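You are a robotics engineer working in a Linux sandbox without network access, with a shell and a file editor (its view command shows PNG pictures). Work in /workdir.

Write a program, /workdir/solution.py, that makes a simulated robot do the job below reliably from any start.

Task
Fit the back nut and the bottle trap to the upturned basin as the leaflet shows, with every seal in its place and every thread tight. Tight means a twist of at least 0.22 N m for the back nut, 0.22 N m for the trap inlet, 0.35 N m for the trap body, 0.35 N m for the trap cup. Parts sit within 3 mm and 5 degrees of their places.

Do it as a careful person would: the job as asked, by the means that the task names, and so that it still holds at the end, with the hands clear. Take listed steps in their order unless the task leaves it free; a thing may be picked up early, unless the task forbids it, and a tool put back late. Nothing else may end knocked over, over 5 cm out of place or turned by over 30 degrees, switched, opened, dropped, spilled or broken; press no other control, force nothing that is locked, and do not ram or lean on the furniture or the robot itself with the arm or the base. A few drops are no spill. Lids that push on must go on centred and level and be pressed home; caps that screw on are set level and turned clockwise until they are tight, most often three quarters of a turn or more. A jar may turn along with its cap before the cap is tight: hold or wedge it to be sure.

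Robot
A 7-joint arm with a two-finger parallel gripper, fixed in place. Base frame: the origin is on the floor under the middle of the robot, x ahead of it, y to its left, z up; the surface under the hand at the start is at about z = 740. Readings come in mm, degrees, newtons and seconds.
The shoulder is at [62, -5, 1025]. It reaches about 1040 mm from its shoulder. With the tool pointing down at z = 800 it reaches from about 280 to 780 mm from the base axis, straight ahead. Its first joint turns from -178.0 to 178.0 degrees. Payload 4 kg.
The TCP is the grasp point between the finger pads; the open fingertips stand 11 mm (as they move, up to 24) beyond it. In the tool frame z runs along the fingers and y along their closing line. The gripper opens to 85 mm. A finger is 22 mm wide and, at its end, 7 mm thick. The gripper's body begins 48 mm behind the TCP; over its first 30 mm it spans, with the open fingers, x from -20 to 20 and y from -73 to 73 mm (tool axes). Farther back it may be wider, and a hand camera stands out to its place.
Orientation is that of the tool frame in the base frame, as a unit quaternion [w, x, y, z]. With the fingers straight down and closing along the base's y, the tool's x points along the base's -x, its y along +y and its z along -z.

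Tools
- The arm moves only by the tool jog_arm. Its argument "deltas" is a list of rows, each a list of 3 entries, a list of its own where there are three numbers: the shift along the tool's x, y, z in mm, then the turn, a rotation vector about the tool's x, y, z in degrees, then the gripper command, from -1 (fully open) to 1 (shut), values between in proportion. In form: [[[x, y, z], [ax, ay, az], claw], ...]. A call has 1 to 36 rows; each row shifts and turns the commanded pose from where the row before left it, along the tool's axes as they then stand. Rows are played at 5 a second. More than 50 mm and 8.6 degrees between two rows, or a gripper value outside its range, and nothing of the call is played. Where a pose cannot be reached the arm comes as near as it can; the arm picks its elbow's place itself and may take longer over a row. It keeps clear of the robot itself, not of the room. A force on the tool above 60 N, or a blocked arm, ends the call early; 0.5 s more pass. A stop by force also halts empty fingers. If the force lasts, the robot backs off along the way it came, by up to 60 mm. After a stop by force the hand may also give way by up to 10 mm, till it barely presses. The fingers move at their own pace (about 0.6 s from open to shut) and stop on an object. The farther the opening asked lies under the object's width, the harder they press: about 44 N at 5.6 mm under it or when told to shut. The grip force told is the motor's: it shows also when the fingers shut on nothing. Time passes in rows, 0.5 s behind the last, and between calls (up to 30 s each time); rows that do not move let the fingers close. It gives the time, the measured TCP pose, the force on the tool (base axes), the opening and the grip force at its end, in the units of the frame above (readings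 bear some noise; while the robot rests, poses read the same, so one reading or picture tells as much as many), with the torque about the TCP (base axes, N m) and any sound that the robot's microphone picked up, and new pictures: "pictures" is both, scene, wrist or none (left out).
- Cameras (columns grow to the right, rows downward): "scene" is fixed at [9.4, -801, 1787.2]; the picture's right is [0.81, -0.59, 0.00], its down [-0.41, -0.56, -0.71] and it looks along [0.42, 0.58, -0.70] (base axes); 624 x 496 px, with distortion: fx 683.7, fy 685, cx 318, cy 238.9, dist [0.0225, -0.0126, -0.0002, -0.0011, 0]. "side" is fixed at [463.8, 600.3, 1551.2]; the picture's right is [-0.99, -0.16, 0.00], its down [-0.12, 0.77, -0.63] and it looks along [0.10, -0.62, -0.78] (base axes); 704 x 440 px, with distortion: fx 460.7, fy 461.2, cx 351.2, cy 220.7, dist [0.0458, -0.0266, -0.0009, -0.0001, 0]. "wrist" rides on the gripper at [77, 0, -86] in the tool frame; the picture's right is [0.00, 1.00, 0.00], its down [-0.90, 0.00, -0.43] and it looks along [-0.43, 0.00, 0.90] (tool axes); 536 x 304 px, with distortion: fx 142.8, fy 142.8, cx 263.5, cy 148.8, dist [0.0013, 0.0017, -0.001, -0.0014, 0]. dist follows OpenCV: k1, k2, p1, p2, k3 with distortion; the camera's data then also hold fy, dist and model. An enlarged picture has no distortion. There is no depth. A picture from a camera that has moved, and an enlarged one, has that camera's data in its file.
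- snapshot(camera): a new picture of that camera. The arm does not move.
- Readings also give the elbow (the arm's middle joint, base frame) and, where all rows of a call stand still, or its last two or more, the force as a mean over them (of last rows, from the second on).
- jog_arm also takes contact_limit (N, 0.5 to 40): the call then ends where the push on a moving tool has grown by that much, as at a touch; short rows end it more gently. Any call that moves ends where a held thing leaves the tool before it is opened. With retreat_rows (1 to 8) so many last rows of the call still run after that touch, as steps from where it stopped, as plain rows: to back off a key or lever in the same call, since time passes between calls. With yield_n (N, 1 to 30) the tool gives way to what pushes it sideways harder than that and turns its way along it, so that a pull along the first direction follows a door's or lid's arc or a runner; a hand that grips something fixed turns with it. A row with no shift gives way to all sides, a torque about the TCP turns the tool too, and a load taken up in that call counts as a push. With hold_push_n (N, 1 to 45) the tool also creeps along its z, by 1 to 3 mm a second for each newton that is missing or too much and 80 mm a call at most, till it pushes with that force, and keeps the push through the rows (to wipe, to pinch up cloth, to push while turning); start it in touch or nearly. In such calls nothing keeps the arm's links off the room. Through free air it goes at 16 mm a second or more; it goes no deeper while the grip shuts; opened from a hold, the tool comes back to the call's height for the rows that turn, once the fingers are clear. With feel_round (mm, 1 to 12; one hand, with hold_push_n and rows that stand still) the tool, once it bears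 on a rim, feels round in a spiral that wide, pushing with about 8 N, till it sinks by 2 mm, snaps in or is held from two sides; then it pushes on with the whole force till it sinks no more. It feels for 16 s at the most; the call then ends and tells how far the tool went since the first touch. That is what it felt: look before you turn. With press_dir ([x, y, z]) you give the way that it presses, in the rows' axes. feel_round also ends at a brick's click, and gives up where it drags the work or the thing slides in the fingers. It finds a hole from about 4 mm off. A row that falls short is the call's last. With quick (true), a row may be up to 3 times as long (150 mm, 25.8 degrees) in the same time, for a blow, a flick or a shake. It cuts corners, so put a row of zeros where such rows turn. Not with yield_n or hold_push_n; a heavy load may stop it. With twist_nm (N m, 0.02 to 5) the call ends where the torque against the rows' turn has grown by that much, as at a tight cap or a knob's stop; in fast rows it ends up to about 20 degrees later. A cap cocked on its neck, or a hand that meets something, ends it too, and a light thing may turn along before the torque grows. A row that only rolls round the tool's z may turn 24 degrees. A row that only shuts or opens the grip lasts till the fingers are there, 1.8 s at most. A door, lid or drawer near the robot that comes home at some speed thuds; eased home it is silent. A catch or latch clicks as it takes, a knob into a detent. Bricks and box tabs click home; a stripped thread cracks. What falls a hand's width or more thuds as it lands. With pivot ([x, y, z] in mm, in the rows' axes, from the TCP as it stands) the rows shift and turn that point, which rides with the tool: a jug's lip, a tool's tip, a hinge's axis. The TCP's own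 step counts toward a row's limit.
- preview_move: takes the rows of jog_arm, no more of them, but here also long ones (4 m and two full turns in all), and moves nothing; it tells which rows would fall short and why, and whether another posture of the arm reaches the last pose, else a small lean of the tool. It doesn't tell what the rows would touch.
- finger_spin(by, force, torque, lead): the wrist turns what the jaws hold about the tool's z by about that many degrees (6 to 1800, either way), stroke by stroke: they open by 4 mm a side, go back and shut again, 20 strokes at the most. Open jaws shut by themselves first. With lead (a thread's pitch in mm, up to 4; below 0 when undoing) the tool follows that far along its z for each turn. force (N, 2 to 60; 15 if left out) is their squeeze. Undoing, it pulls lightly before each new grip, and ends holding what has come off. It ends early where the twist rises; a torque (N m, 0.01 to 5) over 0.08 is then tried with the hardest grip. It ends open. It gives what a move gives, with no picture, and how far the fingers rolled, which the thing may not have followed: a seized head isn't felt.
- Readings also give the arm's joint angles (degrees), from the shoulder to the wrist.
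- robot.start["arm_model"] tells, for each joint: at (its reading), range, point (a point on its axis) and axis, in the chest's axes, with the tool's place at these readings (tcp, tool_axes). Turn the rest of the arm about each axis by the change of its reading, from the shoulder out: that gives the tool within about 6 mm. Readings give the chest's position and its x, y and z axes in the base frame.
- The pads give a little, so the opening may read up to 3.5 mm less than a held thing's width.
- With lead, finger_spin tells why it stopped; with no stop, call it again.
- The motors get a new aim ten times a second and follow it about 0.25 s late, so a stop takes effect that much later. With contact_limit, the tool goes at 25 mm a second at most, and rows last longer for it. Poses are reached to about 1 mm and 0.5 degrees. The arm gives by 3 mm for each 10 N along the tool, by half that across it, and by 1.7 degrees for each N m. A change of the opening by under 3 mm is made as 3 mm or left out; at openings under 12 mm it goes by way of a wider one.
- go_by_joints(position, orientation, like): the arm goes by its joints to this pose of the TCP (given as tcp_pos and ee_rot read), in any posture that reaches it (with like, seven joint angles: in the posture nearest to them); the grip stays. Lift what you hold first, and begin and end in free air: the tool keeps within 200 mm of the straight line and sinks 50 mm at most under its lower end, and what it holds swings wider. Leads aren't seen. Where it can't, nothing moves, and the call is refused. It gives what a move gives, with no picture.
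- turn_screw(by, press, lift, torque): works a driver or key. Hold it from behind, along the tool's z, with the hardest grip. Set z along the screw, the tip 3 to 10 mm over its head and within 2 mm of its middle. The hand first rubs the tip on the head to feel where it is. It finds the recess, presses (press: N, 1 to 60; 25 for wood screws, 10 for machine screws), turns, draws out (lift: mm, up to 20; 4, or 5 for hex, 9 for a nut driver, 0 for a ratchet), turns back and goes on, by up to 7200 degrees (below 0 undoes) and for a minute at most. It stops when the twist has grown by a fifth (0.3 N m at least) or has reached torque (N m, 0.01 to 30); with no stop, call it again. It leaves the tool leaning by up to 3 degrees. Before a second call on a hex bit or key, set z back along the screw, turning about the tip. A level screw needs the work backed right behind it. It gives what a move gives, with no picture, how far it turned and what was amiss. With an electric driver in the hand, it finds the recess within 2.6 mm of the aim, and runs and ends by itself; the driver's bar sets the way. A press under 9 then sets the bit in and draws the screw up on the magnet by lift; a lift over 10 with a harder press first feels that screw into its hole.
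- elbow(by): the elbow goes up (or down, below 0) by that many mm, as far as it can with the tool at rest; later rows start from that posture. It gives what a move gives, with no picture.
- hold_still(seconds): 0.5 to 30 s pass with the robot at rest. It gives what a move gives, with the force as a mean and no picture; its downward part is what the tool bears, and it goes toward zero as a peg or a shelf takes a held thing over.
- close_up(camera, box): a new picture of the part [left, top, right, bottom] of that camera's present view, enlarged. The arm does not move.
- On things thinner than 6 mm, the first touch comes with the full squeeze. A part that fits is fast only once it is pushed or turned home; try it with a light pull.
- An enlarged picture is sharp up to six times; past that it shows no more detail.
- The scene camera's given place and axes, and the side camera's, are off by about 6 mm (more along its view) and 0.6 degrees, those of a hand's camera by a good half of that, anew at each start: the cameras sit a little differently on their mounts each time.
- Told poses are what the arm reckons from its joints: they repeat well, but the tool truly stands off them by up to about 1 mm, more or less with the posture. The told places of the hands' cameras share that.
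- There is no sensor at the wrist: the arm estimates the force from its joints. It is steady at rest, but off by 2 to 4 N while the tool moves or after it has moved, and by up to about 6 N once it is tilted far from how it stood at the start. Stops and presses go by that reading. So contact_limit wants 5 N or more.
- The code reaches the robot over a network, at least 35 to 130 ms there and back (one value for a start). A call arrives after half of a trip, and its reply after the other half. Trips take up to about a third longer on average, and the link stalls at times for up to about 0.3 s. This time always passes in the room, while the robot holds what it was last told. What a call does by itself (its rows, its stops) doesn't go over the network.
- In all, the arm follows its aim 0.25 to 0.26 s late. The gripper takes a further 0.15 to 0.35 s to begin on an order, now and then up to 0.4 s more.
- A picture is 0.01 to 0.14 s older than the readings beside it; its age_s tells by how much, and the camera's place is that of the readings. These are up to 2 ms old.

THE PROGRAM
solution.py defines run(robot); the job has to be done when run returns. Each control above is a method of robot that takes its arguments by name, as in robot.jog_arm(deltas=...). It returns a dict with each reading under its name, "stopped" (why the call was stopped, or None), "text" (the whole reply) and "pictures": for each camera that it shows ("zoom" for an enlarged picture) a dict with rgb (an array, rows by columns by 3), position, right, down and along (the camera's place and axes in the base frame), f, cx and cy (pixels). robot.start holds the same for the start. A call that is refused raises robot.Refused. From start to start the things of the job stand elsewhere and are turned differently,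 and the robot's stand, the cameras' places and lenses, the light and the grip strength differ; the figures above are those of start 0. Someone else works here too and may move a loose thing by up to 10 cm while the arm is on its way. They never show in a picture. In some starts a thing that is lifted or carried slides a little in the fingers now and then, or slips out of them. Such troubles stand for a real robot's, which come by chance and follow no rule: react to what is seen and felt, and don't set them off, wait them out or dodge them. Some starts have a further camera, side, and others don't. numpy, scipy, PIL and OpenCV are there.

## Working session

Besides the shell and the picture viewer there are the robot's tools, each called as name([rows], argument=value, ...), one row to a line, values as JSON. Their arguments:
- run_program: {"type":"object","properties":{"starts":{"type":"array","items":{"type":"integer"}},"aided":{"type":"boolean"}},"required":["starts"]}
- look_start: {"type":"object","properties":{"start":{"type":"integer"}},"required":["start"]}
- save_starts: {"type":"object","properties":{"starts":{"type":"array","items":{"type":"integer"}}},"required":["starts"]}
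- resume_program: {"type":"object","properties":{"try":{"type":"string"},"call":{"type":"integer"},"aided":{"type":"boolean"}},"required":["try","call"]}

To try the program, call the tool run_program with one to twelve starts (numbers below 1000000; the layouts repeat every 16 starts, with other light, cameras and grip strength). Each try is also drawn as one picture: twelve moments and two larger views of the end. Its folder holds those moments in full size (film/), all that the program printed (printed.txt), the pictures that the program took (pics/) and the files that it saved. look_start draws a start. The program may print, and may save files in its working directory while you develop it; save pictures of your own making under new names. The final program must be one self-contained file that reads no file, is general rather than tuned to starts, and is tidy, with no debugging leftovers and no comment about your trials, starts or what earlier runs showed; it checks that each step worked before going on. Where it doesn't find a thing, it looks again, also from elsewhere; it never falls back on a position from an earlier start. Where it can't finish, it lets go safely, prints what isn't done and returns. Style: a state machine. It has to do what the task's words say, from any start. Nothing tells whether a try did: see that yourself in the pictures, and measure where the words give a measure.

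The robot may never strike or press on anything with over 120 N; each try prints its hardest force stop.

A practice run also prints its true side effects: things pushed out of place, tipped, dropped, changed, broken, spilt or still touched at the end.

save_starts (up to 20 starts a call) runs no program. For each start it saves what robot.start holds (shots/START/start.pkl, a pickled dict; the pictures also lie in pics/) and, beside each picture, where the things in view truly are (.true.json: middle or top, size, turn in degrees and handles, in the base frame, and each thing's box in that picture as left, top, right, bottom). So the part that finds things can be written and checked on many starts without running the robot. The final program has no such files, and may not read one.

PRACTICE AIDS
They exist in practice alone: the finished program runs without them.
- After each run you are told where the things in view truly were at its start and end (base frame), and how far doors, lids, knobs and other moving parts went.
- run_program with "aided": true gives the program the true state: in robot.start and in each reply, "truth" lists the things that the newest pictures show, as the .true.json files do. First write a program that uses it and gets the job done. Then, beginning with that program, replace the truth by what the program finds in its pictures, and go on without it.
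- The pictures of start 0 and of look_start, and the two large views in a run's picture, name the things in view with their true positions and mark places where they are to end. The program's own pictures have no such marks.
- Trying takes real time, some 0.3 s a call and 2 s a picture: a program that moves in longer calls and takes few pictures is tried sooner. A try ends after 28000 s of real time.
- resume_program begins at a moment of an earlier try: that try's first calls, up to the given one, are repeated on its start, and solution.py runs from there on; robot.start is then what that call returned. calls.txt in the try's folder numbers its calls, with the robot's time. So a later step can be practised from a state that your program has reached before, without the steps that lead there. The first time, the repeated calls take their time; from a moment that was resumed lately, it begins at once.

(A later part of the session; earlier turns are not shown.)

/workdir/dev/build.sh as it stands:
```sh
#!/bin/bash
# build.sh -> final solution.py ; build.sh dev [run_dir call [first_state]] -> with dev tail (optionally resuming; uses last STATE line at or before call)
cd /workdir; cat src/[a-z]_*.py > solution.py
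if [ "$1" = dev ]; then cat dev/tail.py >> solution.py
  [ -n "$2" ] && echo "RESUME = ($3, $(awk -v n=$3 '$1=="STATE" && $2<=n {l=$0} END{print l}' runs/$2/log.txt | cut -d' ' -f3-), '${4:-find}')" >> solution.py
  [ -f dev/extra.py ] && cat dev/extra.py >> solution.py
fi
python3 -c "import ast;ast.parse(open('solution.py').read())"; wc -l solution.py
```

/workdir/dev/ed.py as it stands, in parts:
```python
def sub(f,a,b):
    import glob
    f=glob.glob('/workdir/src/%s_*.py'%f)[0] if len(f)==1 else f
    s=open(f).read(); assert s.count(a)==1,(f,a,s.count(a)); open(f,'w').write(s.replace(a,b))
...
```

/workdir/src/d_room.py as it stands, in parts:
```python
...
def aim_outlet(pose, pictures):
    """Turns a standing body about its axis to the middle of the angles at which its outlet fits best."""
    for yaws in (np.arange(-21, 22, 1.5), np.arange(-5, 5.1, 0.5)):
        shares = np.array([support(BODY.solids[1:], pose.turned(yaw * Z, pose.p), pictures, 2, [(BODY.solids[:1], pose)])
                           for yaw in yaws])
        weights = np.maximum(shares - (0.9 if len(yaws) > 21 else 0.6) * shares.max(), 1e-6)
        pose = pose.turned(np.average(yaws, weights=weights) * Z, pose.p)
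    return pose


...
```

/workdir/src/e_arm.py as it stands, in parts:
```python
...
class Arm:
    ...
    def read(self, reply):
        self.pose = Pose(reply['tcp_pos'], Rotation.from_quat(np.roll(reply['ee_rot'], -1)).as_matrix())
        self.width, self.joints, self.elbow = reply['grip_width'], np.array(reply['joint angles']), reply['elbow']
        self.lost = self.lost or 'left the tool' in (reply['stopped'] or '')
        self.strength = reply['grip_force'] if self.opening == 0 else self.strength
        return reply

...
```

```bash
cd /workdir; cat src/f_planner.py; cat dev/dg
```

```text
# ---------------------------------------------------------------- planning

CRUISE = 85.0
BEARINGS = range(0, 360, 15)


@dataclass(frozen=True)
class Grasp:
    """The tool's pose in a part's frame, and the openings with the part between the fingers and let go."""
    tool: Pose
    width: float
    opening: float
    cost: float = 0
    pinch: bool = False


def tool_at(anchor, closing, approach, width, depth=0.0, offset=0.0):
    """The tool with anchor midway between its pads, depth behind the fingertips and offset along its x."""
    R = np.c_[np.cross(closing, approach), closing, approach]
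    return Pose(anchor - R @ (offset, 0, tip(width) - depth), R)


def end_grasps(part, pitches, upturned=False):
    """Grasps over the top of a part, or over its foot, with the pads' lower corner at the grip level."""
    width = 23 if part.soft else part.grip_width
    over = Pose(part.height * Z, turn(180 * X)) if upturned else Pose()
    for bearing, pitch, room in itertools.product(BEARINGS, pitches, (16, 8)):
        offset = np.clip(-0.6 * pitch, -6, 6)
        anchor = ((0 if upturned else part.grip_level) + (11 - abs(offset)) * np.sin(np.radians(abs(pitch)))) * Z
        tool = tool_at(anchor, towards(bearing), turn(pitch * towards(bearing)) @ -Z, width, offset=offset)
        yield Grasp(over @ tool, width, part.grip_width + room, (pitch / 40) ** 2 + 0.4 * (room < 16))


def side_grasps(part):
    """Grasps round the middle of a tall part from any side; the body is best held across its outlet."""
    if part is BODY:
        middle, span = OUTLET_LEVEL * Z, OUTLET_REACH + part.radius
        holds = [(bearing, middle + (OUTLET_REACH - span / 2) * X, span, 0) for bearing in (0, 180)]
        holds += [(bearing, middle, 2 * part.radius, 1) for bearing in (90, 270)]
    else:
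        holds = [(bearing, (12 * Z if part is INLET else part.middle), part.grip_width, 0) for bearing in BEARINGS]
    depths = {BODY: (16, 10), CUP: (16,)}.get(part, (9,))
    for (bearing, anchor, width, cost), pitch, depth in itertools.product(holds, range(-175, 180, 10), depths):
        tool = tool_at(anchor, towards(bearing), turn(pitch * towards(bearing)) @ -Z, width, depth)
        yield Grasp(tool, width, min(width + 14, OPEN), cost + (16 - depth) / 6)


def face_grasps(part):
    """Grasps by the two ends of a part that lies on its side, or by the faces of a ring that stands on edge."""
    for bearing, side in itertools.product(BEARINGS, (-1, 1)):
        if part is not BODY or 30 < bearing < 330:
            tool = tool_at(part.middle, side * Z, -towards(bearing), part.height)
            yield Grasp(tool, part.height, part.height + 14, 2, pinch=part.flat)


def wall_grasps(part, pose):
    """Pinches of a ring's wall, best where it stands highest."""
    inside = np.sqrt(part.bore ** 2 - 11 ** 2)
    radius, width = (part.radius + inside) / 2 - 0.1, part.radius - inside - 0.5
    for bearing, side, roll, pitch in itertools.product(BEARINGS, (-1, 1), range(-24, 25, 8), (-10, 0, 10)):
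        outward = towards(bearing)
        anchor = radius * outward + part.pinch_level * Z
        tool = tool_at(anchor, side * outward, -Z, 16).turned(pitch * outward, anchor).turned(roll * np.cross(Z, outward), anchor)
        yield Grasp(tool, width, width + 10, (roll / 30) ** 2 + (pitch / 8) ** 2 - 20 * (pose.R @ outward)[2], pinch=True)


def shifting_grasps(part, pose):
    """All the grasps that may serve to move a part from one place on the table to another."""
    grasps = list(face_grasps(part)) if 50 < pose.tilt < 130 else []
    if part.limp:
        return [*grasps, *wall_grasps(part, pose)]
    if part.flat:
        pitches = (-55, -44, -30, -15, 0, 15, 30, 44, 55)
        return [*grasps, *end_grasps(part, pitches), *end_grasps(part, pitches, upturned=True)]
    return [*grasps, *(end_grasps(part, range(-40, 41, 8)) if pose.tilt < 50 else side_grasps(part))]


def carried(balls, poses):
    """The balls at each of the poses."""
    return np.vstack([np.c_[pose @ balls[:, :3], balls[:, 3]] for pose in poses])


def lowest(balls, pose):
    return ((pose @ balls[:, :3])[:, 2] - balls[:, 3]).min()


def approach(part, pose, grasp):
    """The tool's poses from which it goes in to take a part, and at which it takes it."""
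    tool = pose @ grasp.tool
    top = (grasp.tool.inv @ part.skin)[:, 2].min()
    return tool.moved((top - tip(grasp.opening) - 22) * tool.axis), tool


def laden_balls(part, grasp):
    points = grasp.tool.inv @ skin(part.solids, 9)
    return np.vstack([hand_balls(grasp.width), np.c_[points, np.zeros(len(points))]])


def cheapest(options, extra):
    """Of (cost, choice) pairs, the one whose cost plus extra(choice) is least; the choice is None if all are infinite."""
    least, best = np.inf, None
    for cost, choice in sorted(options, key=lambda option: option[0]):
        if cost >= least:
            break
        total = cost + extra(choice)
        if total < least:
            least, best = total, choice
    return least, best


class Planner:
    """Chooses poses and ways for the tool that the arm can reach and that keep clear of what is in the room."""

    def __init__(self, room, arm):
        self.room, self.arm = room, arm
        self.failed = []

    def crowding(self, balls, poses, without=()):
        """A cost for nearness to things at any of the poses; infinite where the hand or the forearm would hit one."""
        _, elbow, wrist = posture(poses[0])
        forearm = np.c_[np.linspace(wrist, elbow, 7), np.full(7, 65)]
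        gaps = self.room.gaps(np.vstack([carried(balls, poses), forearm]), without)
        return np.inf if gaps.min() < -1.5 else np.sum(np.clip(1 - gaps[1:] / 12, 0, 2) ** 2)

    def effort(self, pose):
        """The strain at a pose plus a little for the way there."""
        roll = wrap(yaw_and_lean(pose.R)[0] - yaw_and_lean(self.arm.pose.R)[0])
        return strain(pose) + abs(roll) / 400 + np.linalg.norm(pose.p - self.arm.pose.p) / 800

    def doubt(self, pose):
        """A cost for each grasp like this one that has not worked."""
        return 2.0 * sum(np.linalg.norm(pose.p - other.p) < 25 and angle_between(pose.axis, other.axis) < 25
                         and abs(pose.R[:, 1] @ other.R[:, 1]) > 0.85 for other in self.failed)

    def passable(self, start, end, balls, margin):
        poses = between(start, end, 20)
        rolls = [posture(pose)[0][[4, 6]] for pose in [start, *poses]]
        return (all(strain(pose, 2) < np.inf for pose in poses[1::2]) and np.abs(np.diff(rolls, axis=0)).max() < 60
                and self.room.gaps(carried(balls, poses)).min() > margin)

    def route(self, goal, balls):
        """The lowest way to a goal that goes up, across well over the table, and down."""
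        ends = []
        for pose in (self.arm.pose, goal):
            margin = min(self.room.gaps(carried(balls, [pose])).min() - 2, 8)
            least = max(self.room.table + CRUISE - lowest(balls, pose), 0)
            raised = [(lift, within_reach(pose.moved((least + lift) * Z))) for lift in (0, 20, 50, 100, 150, 210)]
            ends.append([(lift, top) for lift, top in raised if self.passable(pose, top, balls, margin)])
        ways = [(a + b, [up, down, goal]) for (a, up), (b, down) in itertools.product(*ends)]
        return cheapest(ways, lambda way: 0 if self.passable(way[0], way[1], balls, 10) else np.inf)[1]

    def views(self, point, count, distance=225, slant=30, without=()):
        """Tool poses from which the camera has a free sight of a point, from clearly different sides."""
        outward = np.cross(unit(level(point)), Z)
        turns = [hand(yaw, lean * outward) for yaw in range(0, 360, 30) for lean in (0, 15, 30)]
        options = []
        for steep, bearing in itertools.product((-15, 0, 10), range(0, 360, 30)):
            back = turn(bearing * Z) @ turn((slant + steep) * Y) @ Z
            rays = (point + 20 * spokes(20, 20))[:, None] + back * np.arange(35, distance, 10.0)[:, None]
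            hidden = np.mean(np.any([gap(*body, rays) < 0 for body in self.room.bodies(without)], axis=(0, 2)))
            for R in turns:
                x, y, z = -back @ R
                if -0.38 * z < x < 0.18 * z and abs(y) < 1.1 * z:
                    pose = Pose(point + distance * back - R @ self.arm.mount.p, R)
                    options.append((self.effort(pose) + 6 * hidden + abs(steep) / 15, (pose, back)))
        balls, chosen = hand_balls(OPEN), []

        def extra(option):
            pose, back = option
            gaps = self.room.gaps(carried(balls, [pose]))
            apart = min([angle_between(back, other) for _, other in chosen], default=90)
            return np.inf if gaps[0] < 70 or gaps.min() < 15 or apart < 20 else max(42 - apart, 0) / 8

        for _ in range(count):
            chosen += filter(None, [cheapest(options, extra)[1]])
        return [pose for pose, _ in chosen]

    def pick_up(self, part, pose, grasps, sequel):
        """The cost of the best of some grasps, and that grasp; sequel(grasp) is the cost of what has to follow."""
        def extra(grasp):
            hover, tool = approach(part, pose, grasp)
            if max(strain(hover), strain(tool.moved(25 * Z))) == np.inf:
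                return np.inf
            way = [tool, Pose((tool.p + hover.p) / 2, tool.R), hover]
            cost = self.crowding(hand_balls(grasp.opening), way, [part]) + self.crowding(hand_balls(grasp.width), [tool], [part])
            return cost if cost == np.inf else cost + sequel(grasp)

        tools = [(grasp, pose @ grasp.tool) for grasp in grasps if (pose.R @ grasp.tool.axis)[2] < -0.42]
        return cheapest([(grasp.cost + self.effort(tool) + self.doubt(tool), grasp) for grasp, tool in tools], extra)

    def put_on(self, part, grasp):
        """The tool's poses with a part just over the stack, and with it as far down as it is brought."""
        goal, top = self.room.goal(part), self.room.stack_top()
        end = Pose(level(goal.p) + (top - part.pinch_level if grasp.pinch else goal.p[2] + part.run_in) * Z, goal.R)
        options = []
        for yaw in (BODY_TURNS + BODY_TURNS_PER_NEWTON * self.arm.strength,) if part is BODY else BEARINGS:
            tool = end.turned(yaw * Z, end.p) @ grasp.tool
            hover = tool.moved((top + 13 - end.p[2]) * Z)
            options.append((self.effort(tool) + strain(hover), (hover, tool)))
        balls = hand_balls(grasp.opening)
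        return cheapest(options, lambda poses: 0 if self.room.gaps(carried(balls, poses[1:])).min() > -6 else np.inf)[1]

    def free_spots(self, part, near):
        """A few places on the table, best those that are near, well within reach and have room round them."""
        places = grid(self.room.basin.p, 520, 20).reshape(-1, 3)
        room = np.min([gap(*body, places + 20 * Z) for body in self.room.bodies([part])], axis=0)
        lacks = np.maximum([75 - room, np.abs(np.linalg.norm(level(places), axis=1) - 585) - 105,
                            410 - places[:, 0], np.abs(places[:, 1]) - 460], 0)
        costs = np.where(lacks.max(0) < 30, np.linalg.norm(places - near, axis=1) + 20 * lacks.sum(0), np.inf)
        spots = []
        while len(spots) < 5 and costs.min() < np.inf:
            spots.append(places[costs.argmin()])
            costs[np.linalg.norm(places - spots[-1], axis=1) < 75] = np.inf
        return spots

    def put_down(self, part, grasp, spots, attitudes, sequel=lambda pose: 0):
        """The cost of setting a part on the table in the best of some attitudes, and its pose when it is let go."""
        balls, options = hand_balls(grasp.opening), []
        for (rank, spot), R in itertools.product(enumerate(spots), attitudes):
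            pose = self.room.resting(part, R, spot)
            fall = max(self.room.table - 1 - lowest(balls, pose @ grasp.tool), 0)
            if (pose @ grasp.tool).tilt > 103 and fall < (35 if part.flat else 3):
                for turned in (pose.moved(fall * Z).turned(yaw * Z, spot) for yaw in BEARINGS):
                    options.append((strain(turned @ grasp.tool) + 0.25 * rank + fall / 15 + pose.tilt / 30, turned))

        def extra(pose):
            tool = pose @ grasp.tool
            away = tool.moved(-50 * tool.axis)
            cost = self.crowding(balls, [tool, away], [part]) if strain(away) < np.inf else np.inf
            return cost if cost == np.inf else cost + sequel(pose)

        return cheapest(options, extra)

    def grasp_to_fit(self, part):
        """A grasp with which a part can go straight onto the stack, or None."""
        pose = self.room.loose[part]
        if part.limp and not self.room.on_peg(part):
            grasps = wall_grasps(part, pose)
        else:
            grasps = end_grasps(part, {BODY: (0,), BLUE: (-8, 0, 8)}.get(part, range(-24, 25, 8)))
        return self.pick_up(part, pose, grasps, lambda grasp: 0 if self.put_on(part, grasp) else np.inf)[1]

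    def grasp_to_shift(self, part):
        """A grasp with which a part can be set down upright, or else so that the next grasp can, and where it goes."""
        pose = self.room.loose[part]
        spots = self.free_spots(part, pose.p)
        raisings, onward = {}, {}

        def tipped(grasp, tilts):
            hinge = grasp.tool.R[:, int(abs(grasp.tool.R[2, 1]) < 0.1)]
            turns = [turn(tilt * hinge) for tilt in tilts if abs(hinge[2]) < 0.1]
            return [R for R in turns if part is not BODY or R[2, 0] > -0.4]

        def raising(grasp):
            tilts = (40, 55, 65) if part.flat else (15, 28) if part is INLET else ()
            return self.put_down(part, grasp, spots, [np.eye(3), *tipped(grasp, [*tilts, *np.negative(tilts)])])

        def raising_cost(grasp):
            key = (grasp.opening, *np.round([*grasp.tool.R[2], grasp.tool.p[2]], 2))
            return raisings[key] if key in raisings else raisings.setdefault(key, raising(grasp)[0])

        def onward_cost(place):
            key = tuple(np.round([*place.p / 100, *place.R.flat], 1))
            if key not in onward:
                onward[key] = self.pick_up(part, place, shifting_grasps(part, place), raising_cost)[0]
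            return onward[key]

        def staging(grasp):
            attitudes = [pose.R] if part.flat or pose.tilt < 135 else tipped(grasp, (-90, 90))
            return self.put_down(part, grasp, spots[:3], attitudes, onward_cost)

        for step, cost in ((raising, raising_cost), (staging, lambda grasp: 0 if staging(grasp)[1] else np.inf)):
            best = self.pick_up(part, pose, shifting_grasps(part, pose), cost)[1]
            if best:
                return best, step(best)[1]
        return None, None

    def nudge(self, part):
        """Tool poses that push a part with the shut fingers to where it has more room, never so that it rolls."""
        pose = self.room.loose[part]
        points = pose @ part.skin
        middle, heights = level(points.mean(0)), points[:, 2]
        rolls = 60 < pose.tilt < 125 and part is not BODY
        options = []
        for ahead in map(towards, heading(pose.axis) + np.array([0, 180]) if rolls else BEARINGS):
            rooms = [self.room.gaps(np.c_[points + push * ahead, 0 * heights], [part])[1:].min(initial=25) for push in (20, 45)]
            cost = (50 - sum(rooms)) / 8 + abs(np.linalg.norm(middle + 45 * ahead) - 580) / 30
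            for height, lean, side in itertools.product(np.arange(heights.min(), heights.max() - 2, 7), (0, 25, 40, 55), (-1, 1)):
                approach = turn(lean * np.cross(unit(middle), Z)) @ -Z
                closing = side * unit(ahead - ahead @ approach * approach)
                behind = ((points[heights > height] - middle) @ ahead).min() - 16
                for start in (behind, 0) if part.flat else (behind,):
                    tool = tool_at(middle + start * ahead + (height + 1 + lean / 12) * Z, closing, approach, 0)
                    poses = [tool.moved((heights.max() + 15 - height) * Z), tool, tool.moved(55 * ahead)]
                    options.append((cost + sum(map(strain, poses)) / 3 + self.doubt(tool) + (height - heights.min()) / 20, poses))
        balls = hand_balls(0)
        return cheapest(options, lambda poses: self.crowding(balls, poses[:2]) + self.crowding(balls, poses[2:], [part]))[1]

    def scoop(self, part):
        """Tool poses that hook a finger under a thin ring's edge and push the ring up onto its peg."""
        centre, rim = self.room.loose[part].p, part.radius - 2.3
        track = ((6, 30), (6, -3.5), (-1, -3.5), (-3.5, 1), (-7, 4.5), (-12, 5), (0, 30))
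        options = []
        for bearing, side, lean in itertools.product(BEARINGS, (-1, 1), (28, 35, 42)):
            outward = towards(bearing)
            approach = turn(lean * np.cross(Z, outward)) @ -Z
            upward = np.cross(np.cross(Z, outward), approach)
            poses = [tool_at(centre + (rim + r) * outward + z * Z + 15 * upward, side * upward, approach, 30) for r, z in track]
            options.append((self.effort(poses[1]) + strain(poses[0]) + strain(poses[-2]) + abs(lean - 35) / 7, poses))
        balls = hand_balls(30)
        return cheapest(options, lambda poses: self.crowding(balls, [poses[1], poses[0], poses[-2]], [part]))[1]
#!/bin/bash
python3 /workdir/dev/an.py "$@" | sed 's/RECOVER LET_GO/RL/g; s/{DROP at \[\([^]]*\)\]} {dropped}/DROP/g; s/SURVEY SEARCH/SS/g; s/{heard: thud[^}]*} //g; s/BEGIN SURVEY CALIBRATE SEARCH //; s/the fingers do not hold it/nohold/g; s/stopped in row [0-9]*: the held thing left[^}]*/LEFT/g; s/{the fingers met something on the way in}/{met}/g' | grep -v "#[0-9]* f p c pl k $\|#[0-9]* f p c pl T [0-9 ]*! k $\|#[0-9]* f u f p c pl k $\|^$\|The trap is fitted" | cut -c1-520
```

```bash
cd /workdir; cat dev/ed.py; python3 - <<'E'
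exec(open('/workdir/dev/ed.py').read())
sub('d',"""    for yaws in (np.arange(-21, 22, 1.5), np.arange(-5, 5.1, 0.5)):
""","""    for yaws, cut in ((np.arange(-21, 22, 1.5), 0.9), (np.arange(-5, 5.1, 0.5), 0.6)):
""")
sub('d',"(0.9 if len(yaws) > 21 else 0.6) * shares.max()","cut * shares.max()")
E
grep -n "^#6[6-9][0-9]\|^#7" runs/072_start124/log.txt | head -30; sed -n '/^#67[0-9]/,$p' runs/072_start124/log.txt | grep -v STATE | cut -c1-200 | head -60
```

```text
def sub(f,a,b):
    import glob
    f=glob.glob('/workdir/src/%s_*.py'%f)[0] if len(f)==1 else f
    s=open(f).read(); assert s.count(a)==1,(f,a,s.count(a)); open(f,'w').write(s.replace(a,b))
def between(f,a,b,new):
    import glob
    f=glob.glob('/workdir/src/%s_*.py'%f)[0] if len(f)==1 else f
    s=open(f).read(); assert s.count(a)==1,(f,a,s.count(a)); i=s.index(a); j=s.index(b,i+1) if b else len(s); open(f,'w').write(s[:i]+new+s[j:])
240:#667 t1897 CHECK green w59.8 tries4 g0
242:#674 t1907 FIND cup w84.7 tries0 g0
245:#680 t1929 PICK cup w84.7 tries0 g0
249:#688 t1948 CARRY cup w57.7 tries0 g29
252:#689 t1951 RECOVER cup w0.0 tries1 g24
253:#689 t1951 LET_GO cup w0.0 tries1 g24
254:#691 t1954 CHECK cup w73.8 tries1 g0
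256:#698 t1963 TIGHTEN cup w85.0 tries2 g0
260:#709 t2172 CHECK cup w72.1 tries3 g0
265:#712 t2177 RECOVER cup w85.0 tries4 g0
267:#712 t2177 LET_GO cup w85.0 tries4 g0
271:#715 t2193 CHECK cup w85.0 tries4 g0
273:#721 t2201 TIGHTEN cup w85.0 tries5 g0
277:#732 t2414 CHECK cup w72.4 tries6 g0
282:#735 t2418 RECOVER cup w85.0 tries7 g0
284:#735 t2418 LET_GO cup w85.0 tries7 g0
288:#738 t2434 CHECK cup w85.0 tries7 g0
290:#744 t2442 TIGHTEN cup w85.0 tries8 g0
294:#755 t2652 CHECK cup w71.8 tries9 g0
299:#758 t2657 RECOVER cup w85.0 tries10 g0
301:#758 t2657 LET_GO cup w85.0 tries10 g0
305:#761 t2673 CHECK cup w85.0 tries10 g0
307:#767 t2681 TIGHTEN cup w85.0 tries11 g0
311:#778 t2892 CHECK cup w72.1 tries12 g0
316:#781 t2896 RECOVER cup w85.0 tries13 g0
318:#781 t2896 LET_GO cup w85.0 tries13 g0
322:#784 t2912 CHECK cup w85.0 tries13 g0
324:#790 t2921 TIGHTEN cup w85.0 tries14 g0
#674 t1907 FIND cup w84.7 tries0 g0
    z069 recognise cup [ 608.5 -389.8  739.8] 0.21 err[ 0.5  0.2 -0.2] tilt0/0
#680 t1929 PICK cup w84.7 tries0 g0
    grasp pitch 0 open 74 lean 0 
    z070 confirm True [ 0.3  0.1 -0. ] 0.17 err[ 0.8  0.3 -0.2] tilt0/0
    feel left [-0.1 -0.4  0.6]
#688 t1948 CARRY cup w57.7 tries0 g29
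     ! jog_arm  ['heard: thud', 'stopped in row 9: the held thing left the tool; the commanded pose is now the measured one']
  >> trap cup: carry: stopped in row 9: the held thing left the tool; the commanded pose is now the measured one
#689 t1951 RECOVER cup w0.0 tries1 g24
#689 t1951 LET_GO cup w0.0 tries1 g24
#691 t1954 CHECK cup w73.8 tries1 g0
    z071 on_stack [ 0.3  0.2 -3.2] 0.20 err[ 62.6 560.4 181.6] tilt2/174
#698 t1963 TIGHTEN cup w85.0 tries2 g0
     ! finger_spin  ['fingers rolled: 860.0']
     ! finger_spin  ['fingers rolled: 710.0']
     ! finger_spin  ['fingers rolled: 720.0']
#709 t2172 CHECK cup w72.1 tries3 g0
    joints [  10.   41.   44.   62.  -27.   86. -164.] off [  20.    4.   44.    1.  -27.    5. -342.]
     ! jog_arm  ['out of reach, approached as far as the arm can: row 7 (row 7: joint 6, 7 at its end (1 is at the shoulder); sh']
     ! elbow  ['out of reach, approached as far as the arm can: row 1']
  >> trap cup: check: the arm fell short
#712 t2177 RECOVER cup w85.0 tries4 g0
    joints [  22.   68.  112.   69.  -75.  118. -175.] off [  32.   34.  112.    2.  -75.   38. -315.]
#712 t2177 LET_GO cup w85.0 tries4 g0
    joints [  22.   68.  112.   69.  -75.  118. -175.] off [  32.   34.  112.    2.  -75.   38. -315.]
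     ! jog_arm  ['out of reach, approached as far as the arm can: row 2 (row 2: joint 6, 7 at its end (1 is at the shoulder); sh']
     ! jog_arm  ['out of reach, approached as far as the arm can: row 1 (row 1: joint 6, 7 at its end (1 is at the shoulder); sh']
#715 t2193 CHECK cup w85.0 tries4 g0
    z072 on_stack [ 0.4  0.7 -3.3] 0.20 err[ 62.2 559.6 181.5] tilt2/174
#721 t2201 TIGHTEN cup w85.0 tries5 g0
     ! finger_spin  ['fingers rolled: 860.0']
     ! finger_spin  ['fingers rolled: 710.0']
     ! finger_spin  ['fingers rolled: 720.0']
#732 t2414 CHECK cup w72.4 tries6 g0
    joints [  10.   41.   44.   62.  -27.   86. -163.] off [  20.    4.   44.    1.  -27.    4. -342.]
     ! jog_arm  ['out of reach, approached as far as the arm can: row 7 (row 7: joint 6, 7 at its end (1 is at the shoulder); sh']
     ! elbow  ['out of reach, approached as far as the arm can: row 1']
  >> trap cup: check: the arm fell short
#735 t2418 RECOVER cup w85.0 tries7 g0
    joints [  22.   68.  113.   70.  -75.  117. -175.] off [  33.   35.  113.    2.  -75.   38. -315.]
#735 t2418 LET_GO cup w85.0 tries7 g0
    joints [  22.   68.  113.   70.  -75.  117. -175.] off [  33.   35.  113.    2.  -75.   38. -315.]
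     ! jog_arm  ['out of reach, approached as far as the arm can: row 2 (row 2: joint 6, 7 at its end (1 is at the shoulder); sh']
     ! jog_arm  ['out of reach, approached as far as the arm can: row 1 (row 1: joint 6, 7 at its end (1 is at the shoulder); sh']
#738 t2434 CHECK cup w85.0 tries7 g0
    z073 on_stack [ 0.3  0.3 -3. ] 0.22 err[ 61.8 560.4 181.8] tilt1/174
#744 t2442 TIGHTEN cup w85.0 tries8 g0
     ! finger_spin  ['fingers rolled: 850.0']
     ! finger_spin  ['fingers rolled: 720.0']
     ! finger_spin  ['fingers rolled: 720.0']
#755 t2652 CHECK cup w71.8 tries9 g0
    joints [  11.   40.   45.   63.  -27.   85. -163.] off [  21.    4.   45.    1.  -28.    4. -342.]
     ! jog_arm  ['out of reach, approached as far as the arm can: row 7 (row 7: joint 6, 7 at its end (1 is at the shoulder); sh']
     ! elbow  ['out of reach, approached as far as the arm can: row 1']
  >> trap cup: check: the arm fell short
#758 t2657 RECOVER cup w85.0 tries10 g0
    joints [  22.   68.  113.   70.  -75.  117. -175.] off [  33.   36.  113.    2.  -76.   39. -314.]
#758 t2657 LET_GO cup w85.0 tries10 g0
    joints [  22.   68.  113.   70.  -75.  117. -175.] off [  33.   36.  113.    2.  -76.   39. -314.]
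```

```bash
cd /workdir; dev/build.sh dev 072_start124 691 check; tail -c 300 solution.py
```

```text
1859 solution.py
': ([608.2242652394815, -389.75199924314853, 739.8290206417532], [[0.9999998982316725, 0.00045115035480243747, -4.1649592396117586e-08], [-0.0004511503548057983, 0.99999989823167, -8.071763749182861e-08], [4.1613172367917885e-08, 8.073641949967511e-08, 0.9999999999999954]])}, 'fitted': 9}, 'check')
```

resume_program(try="072_start124", call=691, aided=true)

```text
start 124: the program ran to its end; ended at 2338 s after 130 calls; force stops 0; side effects: none; picture: runs/074_start124/film.png
truly, at the start (base frame, mm): thick black washer middle [492.0, 199.0, 764.0], turned -108.0 degrees; white washer middle [608.0, 267.0, 762.0], turned -108.0 degrees; blue seal middle [404.0, -19.0, 745.0], turned -128.0 degrees; red seal middle [523.0, 295.0, 762.0], turned -108.0 degrees; dip tube middle [653.0, -561.0, 770.0], turned -115.0 degrees; green seal middle [664.0, 145.0, 762.0], turned -108.0 degrees; back nut middle [627.0, 82.0, 747.0], turned 71.0 degrees; trap inlet middle [460.0, -247.0, 763.0], turned 158.0 degrees; trap body middle [710.0, -377.0, 767.0], turned -148.0 degrees; trap cup middle [608.0, -390.0, 764.0], turned 168.0 degrees
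truly, at the end (base frame, mm): thick black washer middle [617.0, -100.0, 814.0], turned -138.0 degrees; white washer middle [618.0, -100.0, 820.0], turned -138.0 degrees; blue seal middle [619.0, -99.0, 853.0], turned -121.0 degrees; red seal middle [618.0, -100.0, 865.0], turned -138.0 degrees; dip tube middle [618.0, -100.0, 927.0], turned 167.0 degrees; green seal middle [618.0, -100.0, 925.0], turned -102.0 degrees; back nut middle [618.0, -100.0, 829.0], turned 43.0 degrees; trap inlet middle [618.0, -100.0, 866.0], turned 154.0 degrees; trap body middle [618.0, -111.0, 903.0], turned -89.0 degrees; trap cup middle [618.0, -100.0, 951.0], turned 31.0 degrees
The trap is fitted.
calls 820 clock 2338 cpu 111
```

```bash
cd /workdir; grep -v STATE runs/074_start124/log.txt | cut -c1-200 | head -80
```

```text
#691 t1954 CHECK cup w73.8 tries0 g0
    z001 on_stack None -1.00 
#698 t1963 SURVEY cup w85.0 tries0 g0
#708 t1995 SEARCH cup w85.0 tries0 g0
    z002 board [590.4 217.1 739.8]
#708 t1995 FIND cup w85.0 tries0 g0
    z003 recognise - [ 608.2 -389.8  763.8] None None
#714 t2009 SURVEY cup w85.0 tries0 g0
#724 t2051 SEARCH cup w85.0 tries0 g0
    z004 board [590.6 216.9 739.8]
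    z005 recognise cup [ 555.8 -655.7  787.3] 0.28 
#730 t2074 FIND cup w85.0 tries0 g0
    joints [-30.  69.  42.  37. -41.  52. -35.] off [ 11.   2.  42.   1. -47.   4.  17.]
    z006 recognise cup [ 555.6 -655.9  787.3] 0.29 
#736 t2088 PICK cup w85.0 tries0 g0
    joints [-28.  58.  45.  60. -43.  62. -51.] off [ 18.   5.  45.   1. -44.   8.  23.]
    grasp None 
    grasp pitch 144 open 72 lean 35 -> [ 480.8 -476.3  768.8] tilt 90 lean 55
    z007 confirm True [-0.8  0.6 -0. ] 0.22 
    feel left [ 0.4 -0.3 -0.3]
#745 t2118 SET_DOWN cup w57.7 tries0 g28
    feel left [-0.  -0.1 -6.4]
#753 t2134 FIND cup w72.1 tries1 g0
     ! elbow  ['out of reach, approached as far as the arm can: row 1']
    z008 recognise cup [ 477.5 -472.3  768.9] 0.23 err[ 0.7  0.5 -0.1] tilt90/90
#761 t2148 PICK cup w84.7 tries1 g0
    grasp None 
    grasp pitch 45 open 72 lean 45 -> [ 477.8 -459.4  739.8] tilt 0 lean 45
    z009 confirm True [-0.4 -0.2 -0. ] 0.18 err[ 0.3  0.3 -0.1] tilt90/90
    feel left [ 0.1 -0.2  0.4]
#770 t2169 SET_DOWN cup w57.0 tries1 g29
    joints [  -9.   75.   51.   54.   -5.   71. -102.] off [ 18.   7.  51.   1. -48.  -8.  24.]
    feel left [-0.1  0.3 -5.2]
#774 t2178 FIND cup w72.4 tries2 g0
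    z010 recognise cup [ 478.  -459.   739.8] 0.18 err[-0.   1.  -0.2] tilt0/0
#781 t2189 PICK cup w85.0 tries2 g0
    grasp pitch 0 open 74 lean 0 
    z011 confirm True [ 0.4 -0.1 -0. ] 0.15 err[ 0.4  0.9 -0.2] tilt0/0
    feel left [-0.  -0.8 -0.3]
#789 t2207 CARRY cup w57.7 tries2 g29
    z012 in_hand [-1.7 -0.3  0. ] [0. 0. 0.] 0.20 err[-0.6  0.6 -0.3] tilt0/0 exp err[ 1.1  0.2 -0.3] tilt0/0
#794 t2213 PLACE cup w57.7 tries2 g0
    feel left [ 0.8 -0.  -3.2]
#800 t2222 TIGHTEN cup w74.5 tries2 g0
     ! finger_spin  ['fingers rolled: 871.0', 'stopped: the twist at the wrist rose to the torque asked for']
#812 t2311 CHECK cup w72.1 tries2 g0
    z013 on_stack [ 0.5  0.6 -0.4] 0.27 err[ 0.2  0.7 -0.6] tilt1/0
#819 t2321 FINISH - w85.0 tries0 g0
  >> The trap is fitted.
```

```bash
cd /workdir; dev/build.sh dev
```

```text
1858 solution.py
```

run_program(starts=[128,129,130,131,132,133,134,135,136,137,138,139], aided=true)

```text
start 128: the program ran to its end; ended at 1617 s after 553 calls; force stops 0; side effects: none; picture: runs/075_start128/film.png
truly, at the start (base frame, mm): thick black washer middle [571.0, 218.0, 764.0], turned -92.0 degrees; white washer middle [664.0, 315.0, 762.0], turned -92.0 degrees; blue seal middle [475.0, 61.0, 745.0], turned 49.0 degrees; red seal middle [574.0, 318.0, 762.0], turned -92.0 degrees; dip tube middle [512.0, -141.0, 770.0], turned 90.0 degrees; green seal middle [751.0, 212.0, 762.0], turned -92.0 degrees; back nut middle [623.0, 139.0, 747.0], turned 149.0 degrees; trap inlet middle [668.0, -427.0, 763.0], turned -65.0 degrees; trap body middle [571.0, -343.0, 767.0], turned 109.0 degrees; trap cup middle [496.0, -227.0, 764.0], turned -95.0 degrees
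truly, at the end (base frame, mm): thick black washer middle [718.0, -49.0, 814.0], turned -90.0 degrees; white washer middle [717.0, -50.0, 820.0], turned -93.0 degrees; blue seal middle [719.0, -50.0, 853.0], turned 49.0 degrees; red seal middle [718.0, -50.0, 865.0], turned -94.0 degrees; dip tube middle [719.0, -50.0, 927.0], turned 99.0 degrees; green seal middle [719.0, -50.0, 925.0], turned -91.0 degrees; back nut middle [718.0, -50.0, 829.0], turned 124.0 degrees; trap inlet middle [718.0, -50.0, 866.0], turned -67.0 degrees; trap body middle [718.0, -61.0, 903.0], turned -90.0 degrees; trap cup middle [718.0, -50.0, 951.0], turned 87.0 degrees
The trap is fitted.
calls 553 clock 1616 cpu 457

start 129: the program ran to its end; ended at 1696 s after 615 calls; force stops 0; side effects: none; picture: runs/075_start129/film.png
truly, at the start (base frame, mm): thick black washer middle [532.0, 165.0, 764.0], turned -84.0 degrees; white washer middle [612.0, 274.0, 762.0], turned -84.0 degrees; blue seal middle [720.0, 38.0, 745.0], turned 150.0 degrees; red seal middle [522.0, 265.0, 762.0], turned -84.0 degrees; dip tube middle [453.0, -228.0, 770.0], turned 159.0 degrees; green seal middle [711.0, 184.0, 762.0], turned -84.0 degrees; back nut middle [416.0, 210.0, 747.0], turned -3.0 degrees; trap inlet middle [701.0, -365.0, 763.0], turned -91.0 degrees; trap body middle [510.0, -432.0, 767.0], turned -160.0 degrees; trap cup middle [738.0, -524.0, 764.0], turned -106.0 degrees; seal board middle [617.0, 224.0, 751.0], turned -84.0 degrees
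truly, at the end (base frame, mm): thick black washer middle [619.0, -100.0, 814.0], turned -86.0 degrees; white washer middle [618.0, -100.0, 820.0], turned -84.0 degrees; blue seal middle [618.0, -99.0, 853.0], turned 162.0 degrees; red seal middle [619.0, -100.0, 865.0], turned -96.0 degrees; dip tube middle [619.0, -100.0, 927.0], turned -179.0 degrees; green seal middle [619.0, -100.0, 925.0], turned -97.0 degrees; back nut middle [618.0, -100.0, 829.0], turned -59.0 degrees; trap inlet middle [618.0, -100.0, 866.0], turned -95.0 degrees; trap body middle [618.0, -111.0, 903.0], turned -91.0 degrees; trap cup middle [618.0, -100.0, 951.0], turned 12.0 degrees
The trap is fitted.
calls 615 clock 1696 cpu 516

start 130: the program ran to its end; ended at 1905 s after 673 calls; force stops 0; side effects: none; picture: runs/075_start130/film.png
truly, at the start (base frame, mm): thick black washer middle [429.0, 154.0, 764.0], turned -97.0 degrees; white washer middle [531.0, 243.0, 762.0], turned -97.0 degrees; blue seal middle [702.0, 109.0, 745.0], turned -62.0 degrees; red seal middle [441.0, 254.0, 762.0], turned -97.0 degrees; dip tube middle [575.0, -218.0, 770.0], turned 67.0 degrees; green seal middle [608.0, 133.0, 762.0], turned -97.0 degrees; back nut middle [680.0, 203.0, 754.0], turned 10.0 degrees; trap inlet middle [711.0, -253.0, 763.0], turned 134.0 degrees; trap body middle [581.0, -336.0, 767.0], turned -171.0 degrees; trap cup middle [494.0, -214.0, 764.0], turned -104.0 degrees
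truly, at the end (base frame, mm): thick black washer middle [618.0, -49.0, 814.0], turned -112.0 degrees; white washer middle [618.0, -49.0, 820.0], turned -97.0 degrees; blue seal middle [617.0, -49.0, 853.0], turned -63.0 degrees; red seal middle [618.0, -49.0, 865.0], turned -110.0 degrees; dip tube middle [618.0, -50.0, 927.0], turned 75.0 degrees; green seal middle [619.0, -49.0, 925.0], turned -125.0 degrees; back nut middle [618.0, -50.0, 829.0], turned 12.0 degrees; trap inlet middle [618.0, -50.0, 866.0], turned 131.0 degrees; trap body middle [618.0, -61.0, 903.0], turned -91.0 degrees; trap cup middle [618.0, -50.0, 951.0], turned 94.0 degrees
The trap is fitted.
calls 673 clock 1905 cpu 645

start 131: the program ran to its end; ended at 1615 s after 600 calls; force stops 0; side effects: none; picture: runs/075_start131/film.png
truly, at the start (base frame, mm): thick black washer middle [518.0, 160.0, 764.0], turned -71.0 degrees; white washer middle [570.0, 284.0, 762.0], turned -71.0 degrees; blue seal middle [765.0, 62.0, 745.0], turned -83.0 degrees; red seal middle [485.0, 255.0, 762.0], turned -71.0 degrees; dip tube middle [698.0, -261.0, 770.0], turned -155.0 degrees; green seal middle [688.0, 219.0, 762.0], turned -71.0 degrees; back nut middle [645.0, 334.0, 759.0], turned -150.0 degrees; trap inlet middle [365.0, -53.0, 763.0], turned 72.0 degrees; trap body middle [468.0, -341.0, 767.0], turned 173.0 degrees; trap cup middle [409.0, -225.0, 764.0], turned 34.0 degrees; seal board middle [587.0, 237.0, 751.0], turned -71.0 degrees
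truly, at the end (base frame, mm): thick black washer middle [619.0, -50.0, 814.0], turned -87.0 degrees; white washer middle [619.0, -50.0, 820.0], turned -101.0 degrees; blue seal middle [618.0, -49.0, 853.0], turned -90.0 degrees; red seal middle [617.0, -50.0, 865.0], turned -117.0 degrees; dip tube middle [618.0, -51.0, 927.0], turned -159.0 degrees; green seal middle [618.0, -49.0, 925.0], turned -87.0 degrees; back nut middle [618.0, -50.0, 829.0], turned -149.0 degrees; trap inlet middle [618.0, -50.0, 866.0], turned 72.0 degrees; trap body middle [618.0, -61.0, 903.0], turned -89.0 degrees; trap cup middle [618.0, -50.0, 951.0], turned -159.0 degrees
The trap is fitted.
calls 600 clock 1614 cpu 449

start 132: the program ran to its end; ended at 1765 s after 649 calls; force stops 0; side effects: none; picture: runs/075_start132/film.png
truly, at the start (base frame, mm): thick black washer middle [492.0, 147.0, 764.0], turned -100.0 degrees; white washer middle [597.0, 230.0, 762.0], turned -100.0 degrees; blue seal middle [678.0, 33.0, 745.0], turned 85.0 degrees; red seal middle [509.0, 246.0, 762.0], turned -100.0 degrees; dip tube middle [419.0, -333.0, 770.0], turned -128.0 degrees; green seal middle [669.0, 117.0, 762.0], turned -100.0 degrees; back nut middle [724.0, 262.0, 755.0], turned 134.0 degrees; trap inlet middle [449.0, -252.0, 763.0], turned -152.0 degrees; trap body middle [517.0, -445.0, 767.0], turned -163.0 degrees; trap cup middle [613.0, -337.0, 764.0], turned 76.0 degrees
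truly, at the end (base frame, mm): thick black washer middle [619.0, -150.0, 814.0], turned -147.0 degrees; white washer middle [619.0, -149.0, 820.0], turned -146.0 degrees; blue seal middle [618.0, -150.0, 853.0], turned 79.0 degrees; red seal middle [618.0, -149.0, 865.0], turned -135.0 degrees; dip tube middle [619.0, -150.0, 927.0], turned -105.0 degrees; green seal middle [619.0, -149.0, 925.0], turned -95.0 degrees; back nut middle [618.0, -150.0, 829.0], turned 90.0 degrees; trap inlet middle [618.0, -150.0, 866.0], turned -151.0 degrees; trap body middle [618.0, -161.0, 903.0], turned -90.0 degrees; trap cup middle [618.0, -150.0, 951.0], turned -116.0 degrees
The trap is fitted.
calls 649 clock 1765 cpu 518

start 133: the program ran to its end; ended at 1964 s after 732 calls; force stops 0; side effects: none; picture: runs/075_start133/film.png
truly, at the start (base frame, mm): thick black washer middle [549.0, 108.0, 764.0], turned -79.0 degrees; white washer middle [619.0, 224.0, 762.0], turned -79.0 degrees; blue seal middle [407.0, -152.0, 745.0], turned 56.0 degrees; red seal middle [530.0, 207.0, 762.0], turned -79.0 degrees; dip tube middle [495.0, -433.0, 770.0], turned -2.0 degrees; green seal middle [726.0, 142.0, 762.0], turned -79.0 degrees; back nut middle [624.0, 140.0, 759.0], turned 64.0 degrees; trap inlet middle [616.0, -578.0, 763.0], turned -140.0 degrees; trap body middle [506.0, -336.0, 767.0], turned -70.0 degrees; trap cup middle [687.0, -338.0, 764.0], turned 147.0 degrees; seal board middle [628.0, 174.0, 751.0], turned -79.0 degrees
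truly, at the end (base frame, mm): thick black washer middle [618.0, -150.0, 814.0], turned -109.0 degrees; white washer middle [619.0, -150.0, 820.0], turned -85.0 degrees; blue seal middle [618.0, -150.0, 853.0], turned 58.0 degrees; red seal middle [618.0, -150.0, 865.0], turned -114.0 degrees; dip tube middle [619.0, -151.0, 927.0], turned 149.0 degrees; green seal middle [618.0, -149.0, 925.0], turned -118.0 degrees; back nut middle [618.0, -150.0, 829.0], turned 61.0 degrees; trap inlet middle [618.0, -150.0, 866.0], turned -138.0 degrees; trap body middle [618.0, -161.0, 903.0], turned -89.0 degrees; trap cup middle [618.0, -150.0, 951.0], turned -17.0 degrees
The trap is fitted.
calls 732 clock 1964 cpu 701

start 134: the program ran to its end; ended at 1512 s after 559 calls; force stops 0; side effects: none; picture: runs/075_start134/film.png
truly, at the start (base frame, mm): thick black washer middle [533.0, 189.0, 764.0], turned -83.0 degrees; white washer middle [610.0, 300.0, 762.0], turned -83.0 degrees; blue seal middle [659.0, 114.0, 745.0], turned 171.0 degrees; red seal middle [521.0, 288.0, 762.0], turned -83.0 degrees; dip tube middle [672.0, -233.0, 770.0], turned -178.0 degrees; green seal middle [712.0, 212.0, 762.0], turned -83.0 degrees; back nut middle [587.0, 108.0, 747.0], turned 179.0 degrees; trap inlet middle [617.0, -505.0, 763.0], turned -179.0 degrees; trap body middle [528.0, -372.0, 767.0], turned -171.0 degrees; trap cup middle [904.0, -280.0, 764.0], turned -36.0 degrees
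truly, at the end (base frame, mm): thick black washer middle [719.0, -50.0, 814.0], turned -93.0 degrees; white washer middle [718.0, -50.0, 820.0], turned -129.0 degrees; blue seal middle [719.0, -50.0, 853.0], turned 176.0 degrees; red seal middle [719.0, -50.0, 865.0], turned -80.0 degrees; dip tube middle [718.0, -49.0, 927.0], turned 175.0 degrees; green seal middle [718.0, -50.0, 925.0], turned -92.0 degrees; back nut middle [718.0, -50.0, 829.0], turned 151.0 degrees; trap inlet middle [718.0, -50.0, 866.0], turned 179.0 degrees; trap body middle [718.0, -61.0, 903.0], turned -89.0 degrees; trap cup middle [718.0, -50.0, 951.0], turned -169.0 degrees
The trap is fitted.
calls 559 clock 1512 cpu 440

start 135: the program ran to its end; ended at 1612 s after 596 calls; force stops 0; side effects: none; picture: runs/075_start135/film.png
truly, at the start (base frame, mm): thick black washer middle [522.0, 51.0, 764.0], turned -92.0 degrees; white washer middle [616.0, 148.0, 762.0], turned -92.0 degrees; blue seal middle [405.0, -72.0, 745.0], turned -76.0 degrees; red seal middle [526.0, 151.0, 762.0], turned -92.0 degrees; dip tube middle [531.0, -320.0, 770.0], turned -102.0 degrees; green seal middle [702.0, 45.0, 762.0], turned -92.0 degrees; back nut middle [492.0, 271.0, 747.0], turned 67.0 degrees; trap inlet middle [460.0, -274.0, 763.0], turned 105.0 degrees; trap body middle [691.0, -422.0, 767.0], turned 104.0 degrees; trap cup middle [507.0, -439.0, 764.0], turned -137.0 degrees
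truly, at the end (base frame, mm): thick black washer middle [618.0, -150.0, 814.0], turned -128.0 degrees; white washer middle [619.0, -149.0, 820.0], turned -152.0 degrees; blue seal middle [618.0, -150.0, 853.0], turned -76.0 degrees; red seal middle [617.0, -150.0, 865.0], turned -117.0 degrees; dip tube middle [618.0, -150.0, 927.0], turned -109.0 degrees; green seal middle [618.0, -150.0, 925.0], turned -102.0 degrees; back nut middle [618.0, -150.0, 829.0], turned 37.0 degrees; trap inlet middle [618.0, -150.0, 866.0], turned 102.0 degrees; trap body middle [618.0, -161.0, 903.0], turned -89.0 degrees; trap cup middle [618.0, -150.0, 951.0], turned 29.0 degrees
The trap is fitted.
calls 596 clock 1612 cpu 473

start 136: the program ran to its end; ended at 1923 s after 687 calls; force stops 0; side effects: none; picture: runs/075_start136/film.png
truly, at the start (base frame, mm): thick black washer middle [511.0, 161.0, 764.0], turned -79.0 degrees; white washer middle [580.0, 276.0, 762.0], turned -79.0 degrees; blue seal middle [479.0, 73.0, 745.0], turned -32.0 degrees; red seal middle [492.0, 259.0, 762.0], turned -79.0 degrees; dip tube middle [674.0, -319.0, 770.0], turned -59.0 degrees; green seal middle [688.0, 195.0, 762.0], turned -79.0 degrees; back nut middle [613.0, 420.0, 747.0], turned 38.0 degrees; trap inlet middle [622.0, -230.0, 763.0], turned 82.0 degrees; trap body middle [541.0, -322.0, 767.0], turned 86.0 degrees; trap cup middle [752.0, -390.0, 764.0], turned 84.0 degrees; seal board middle [590.0, 227.0, 751.0], turned -79.0 degrees
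truly, at the end (base frame, mm): thick black washer middle [668.0, 1.0, 814.0], turned -93.0 degrees; white washer middle [668.0, 1.0, 820.0], turned -80.0 degrees; blue seal middle [668.0, 1.0, 853.0], turned -45.0 degrees; red seal middle [668.0, 0.0, 865.0], turned -79.0 degrees; dip tube middle [668.0, 0.0, 927.0], turned -67.0 degrees; green seal middle [668.0, 0.0, 925.0], turned -87.0 degrees; back nut middle [668.0, 0.0, 829.0], turned -5.0 degrees; trap inlet middle [668.0, 0.0, 866.0], turned 90.0 degrees; trap body middle [668.0, -11.0, 903.0], turned -89.0 degrees; trap cup middle [668.0, 0.0, 951.0], turned -109.0 degrees; seal board middle [592.0, 223.0, 751.0], turned -80.0 degrees
The trap is fitted.
calls 687 clock 1922 cpu 828

start 137: the program ran to its end; ended at 1638 s after 585 calls; force stops 0; side effects: none; picture: runs/075_start137/film.png
truly, at the start (base frame, mm): thick black washer middle [496.0, 117.0, 764.0], turned -83.0 degrees; white washer middle [573.0, 227.0, 762.0], turned -83.0 degrees; blue seal middle [566.0, 75.0, 752.0], turned 24.0 degrees; red seal middle [484.0, 216.0, 762.0], turned -83.0 degrees; dip tube middle [699.0, -351.0, 770.0], turned -171.0 degrees; green seal middle [674.0, 139.0, 762.0], turned -83.0 degrees; back nut middle [714.0, 221.0, 757.0], turned 29.0 degrees; trap inlet middle [650.0, -280.0, 763.0], turned -140.0 degrees; trap body middle [496.0, -181.0, 767.0], turned 11.0 degrees; trap cup middle [641.0, -467.0, 764.0], turned -142.0 degrees; seal board middle [579.0, 177.0, 751.0], turned -83.0 degrees
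truly, at the end (base frame, mm): thick black washer middle [718.0, -100.0, 814.0], turned -113.0 degrees; white washer middle [718.0, -100.0, 820.0], turned -113.0 degrees; blue seal middle [718.0, -100.0, 853.0], turned 24.0 degrees; red seal middle [718.0, -100.0, 865.0], turned -164.0 degrees; dip tube middle [719.0, -100.0, 927.0], turned -146.0 degrees; green seal middle [719.0, -100.0, 925.0], turned -118.0 degrees; back nut middle [718.0, -100.0, 829.0], turned -1.0 degrees; trap inlet middle [718.0, -100.0, 866.0], turned -129.0 degrees; trap body middle [718.0, -111.0, 903.0], turned -89.0 degrees; trap cup middle [718.0, -100.0, 951.0], turned 26.0 degrees
The trap is fitted.
calls 585 clock 1638 cpu 520

start 138: the program ran to its end; ended at 1827 s after 623 calls; force stops 0; side effects: none; picture: runs/075_start138/film.png
truly, at the start (base frame, mm): thick black washer middle [449.0, 172.0, 764.0], turned -100.0 degrees; white washer middle [555.0, 255.0, 762.0], turned -100.0 degrees; blue seal middle [450.0, 12.0, 745.0], turned -148.0 degrees; red seal middle [466.0, 270.0, 762.0], turned -100.0 degrees; dip tube middle [668.0, -401.0, 770.0], turned 3.0 degrees; green seal middle [627.0, 142.0, 762.0], turned -100.0 degrees; back nut middle [708.0, 219.0, 754.0], turned 31.0 degrees; trap inlet middle [486.0, -385.0, 763.0], turned 157.0 degrees; trap body middle [671.0, -492.0, 767.0], turned -94.0 degrees; trap cup middle [601.0, -321.0, 764.0], turned 169.0 degrees
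truly, at the end (base frame, mm): thick black washer middle [618.0, -100.0, 814.0], turned -129.0 degrees; white washer middle [618.0, -99.0, 820.0], turned -128.0 degrees; blue seal middle [618.0, -100.0, 853.0], turned -151.0 degrees; red seal middle [618.0, -100.0, 865.0], turned -150.0 degrees; dip tube middle [619.0, -100.0, 927.0], turned 6.0 degrees; green seal middle [618.0, -99.0, 925.0], turned -120.0 degrees; back nut middle [618.0, -100.0, 829.0], turned 47.0 degrees; trap inlet middle [618.0, -100.0, 866.0], turned 148.0 degrees; trap body middle [618.0, -111.0, 903.0], turned -89.0 degrees; trap cup middle [618.0, -100.0, 951.0], turned -28.0 degrees
The trap is fitted.
calls 623 clock 1827 cpu 629

start 139: the program ran to its end; ended at 2045 s after 758 calls; force stops 0; side effects: none; picture: runs/075_start139/film.png
truly, at the start (base frame, mm): thick black washer middle [550.0, 118.0, 764.0], turned -95.0 degrees; white washer middle [648.0, 210.0, 762.0], turned -95.0 degrees; blue seal middle [412.0, 13.0, 745.0], turned -29.0 degrees; red seal middle [559.0, 218.0, 762.0], turned -95.0 degrees; dip tube middle [581.0, -334.0, 770.0], turned -115.0 degrees; green seal middle [729.0, 103.0, 762.0], turned -95.0 degrees; back nut middle [427.0, 178.0, 747.0], turned -154.0 degrees; trap inlet middle [490.0, -332.0, 763.0], turned -39.0 degrees; trap body middle [752.0, -415.0, 767.0], turned 168.0 degrees; trap cup middle [440.0, -65.0, 764.0], turned 2.0 degrees; seal board middle [644.0, 160.0, 751.0], turned -95.0 degrees
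truly, at the end (base frame, mm): thick black washer middle [618.0, -149.0, 814.0], turned -126.0 degrees; white washer middle [617.0, -149.0, 820.0], turned -96.0 degrees; blue seal middle [618.0, -151.0, 853.0], turned -34.0 degrees; red seal middle [613.0, -145.0, 865.0], turned -110.0 degrees; dip tube middle [618.0, -151.0, 927.0], turned -124.0 degrees; green seal middle [618.0, -150.0, 925.0], turned 178.0 degrees; back nut middle [618.0, -150.0, 829.0], turned -166.0 degrees; trap inlet middle [618.0, -150.0, 866.0], turned -42.0 degrees; trap body middle [617.0, -161.0, 903.0], turned -93.0 degrees; trap cup middle [618.0, -150.0, 951.0], turned 131.0 degrees
The trap is fitted.
calls 758 clock 2045 cpu 874
```

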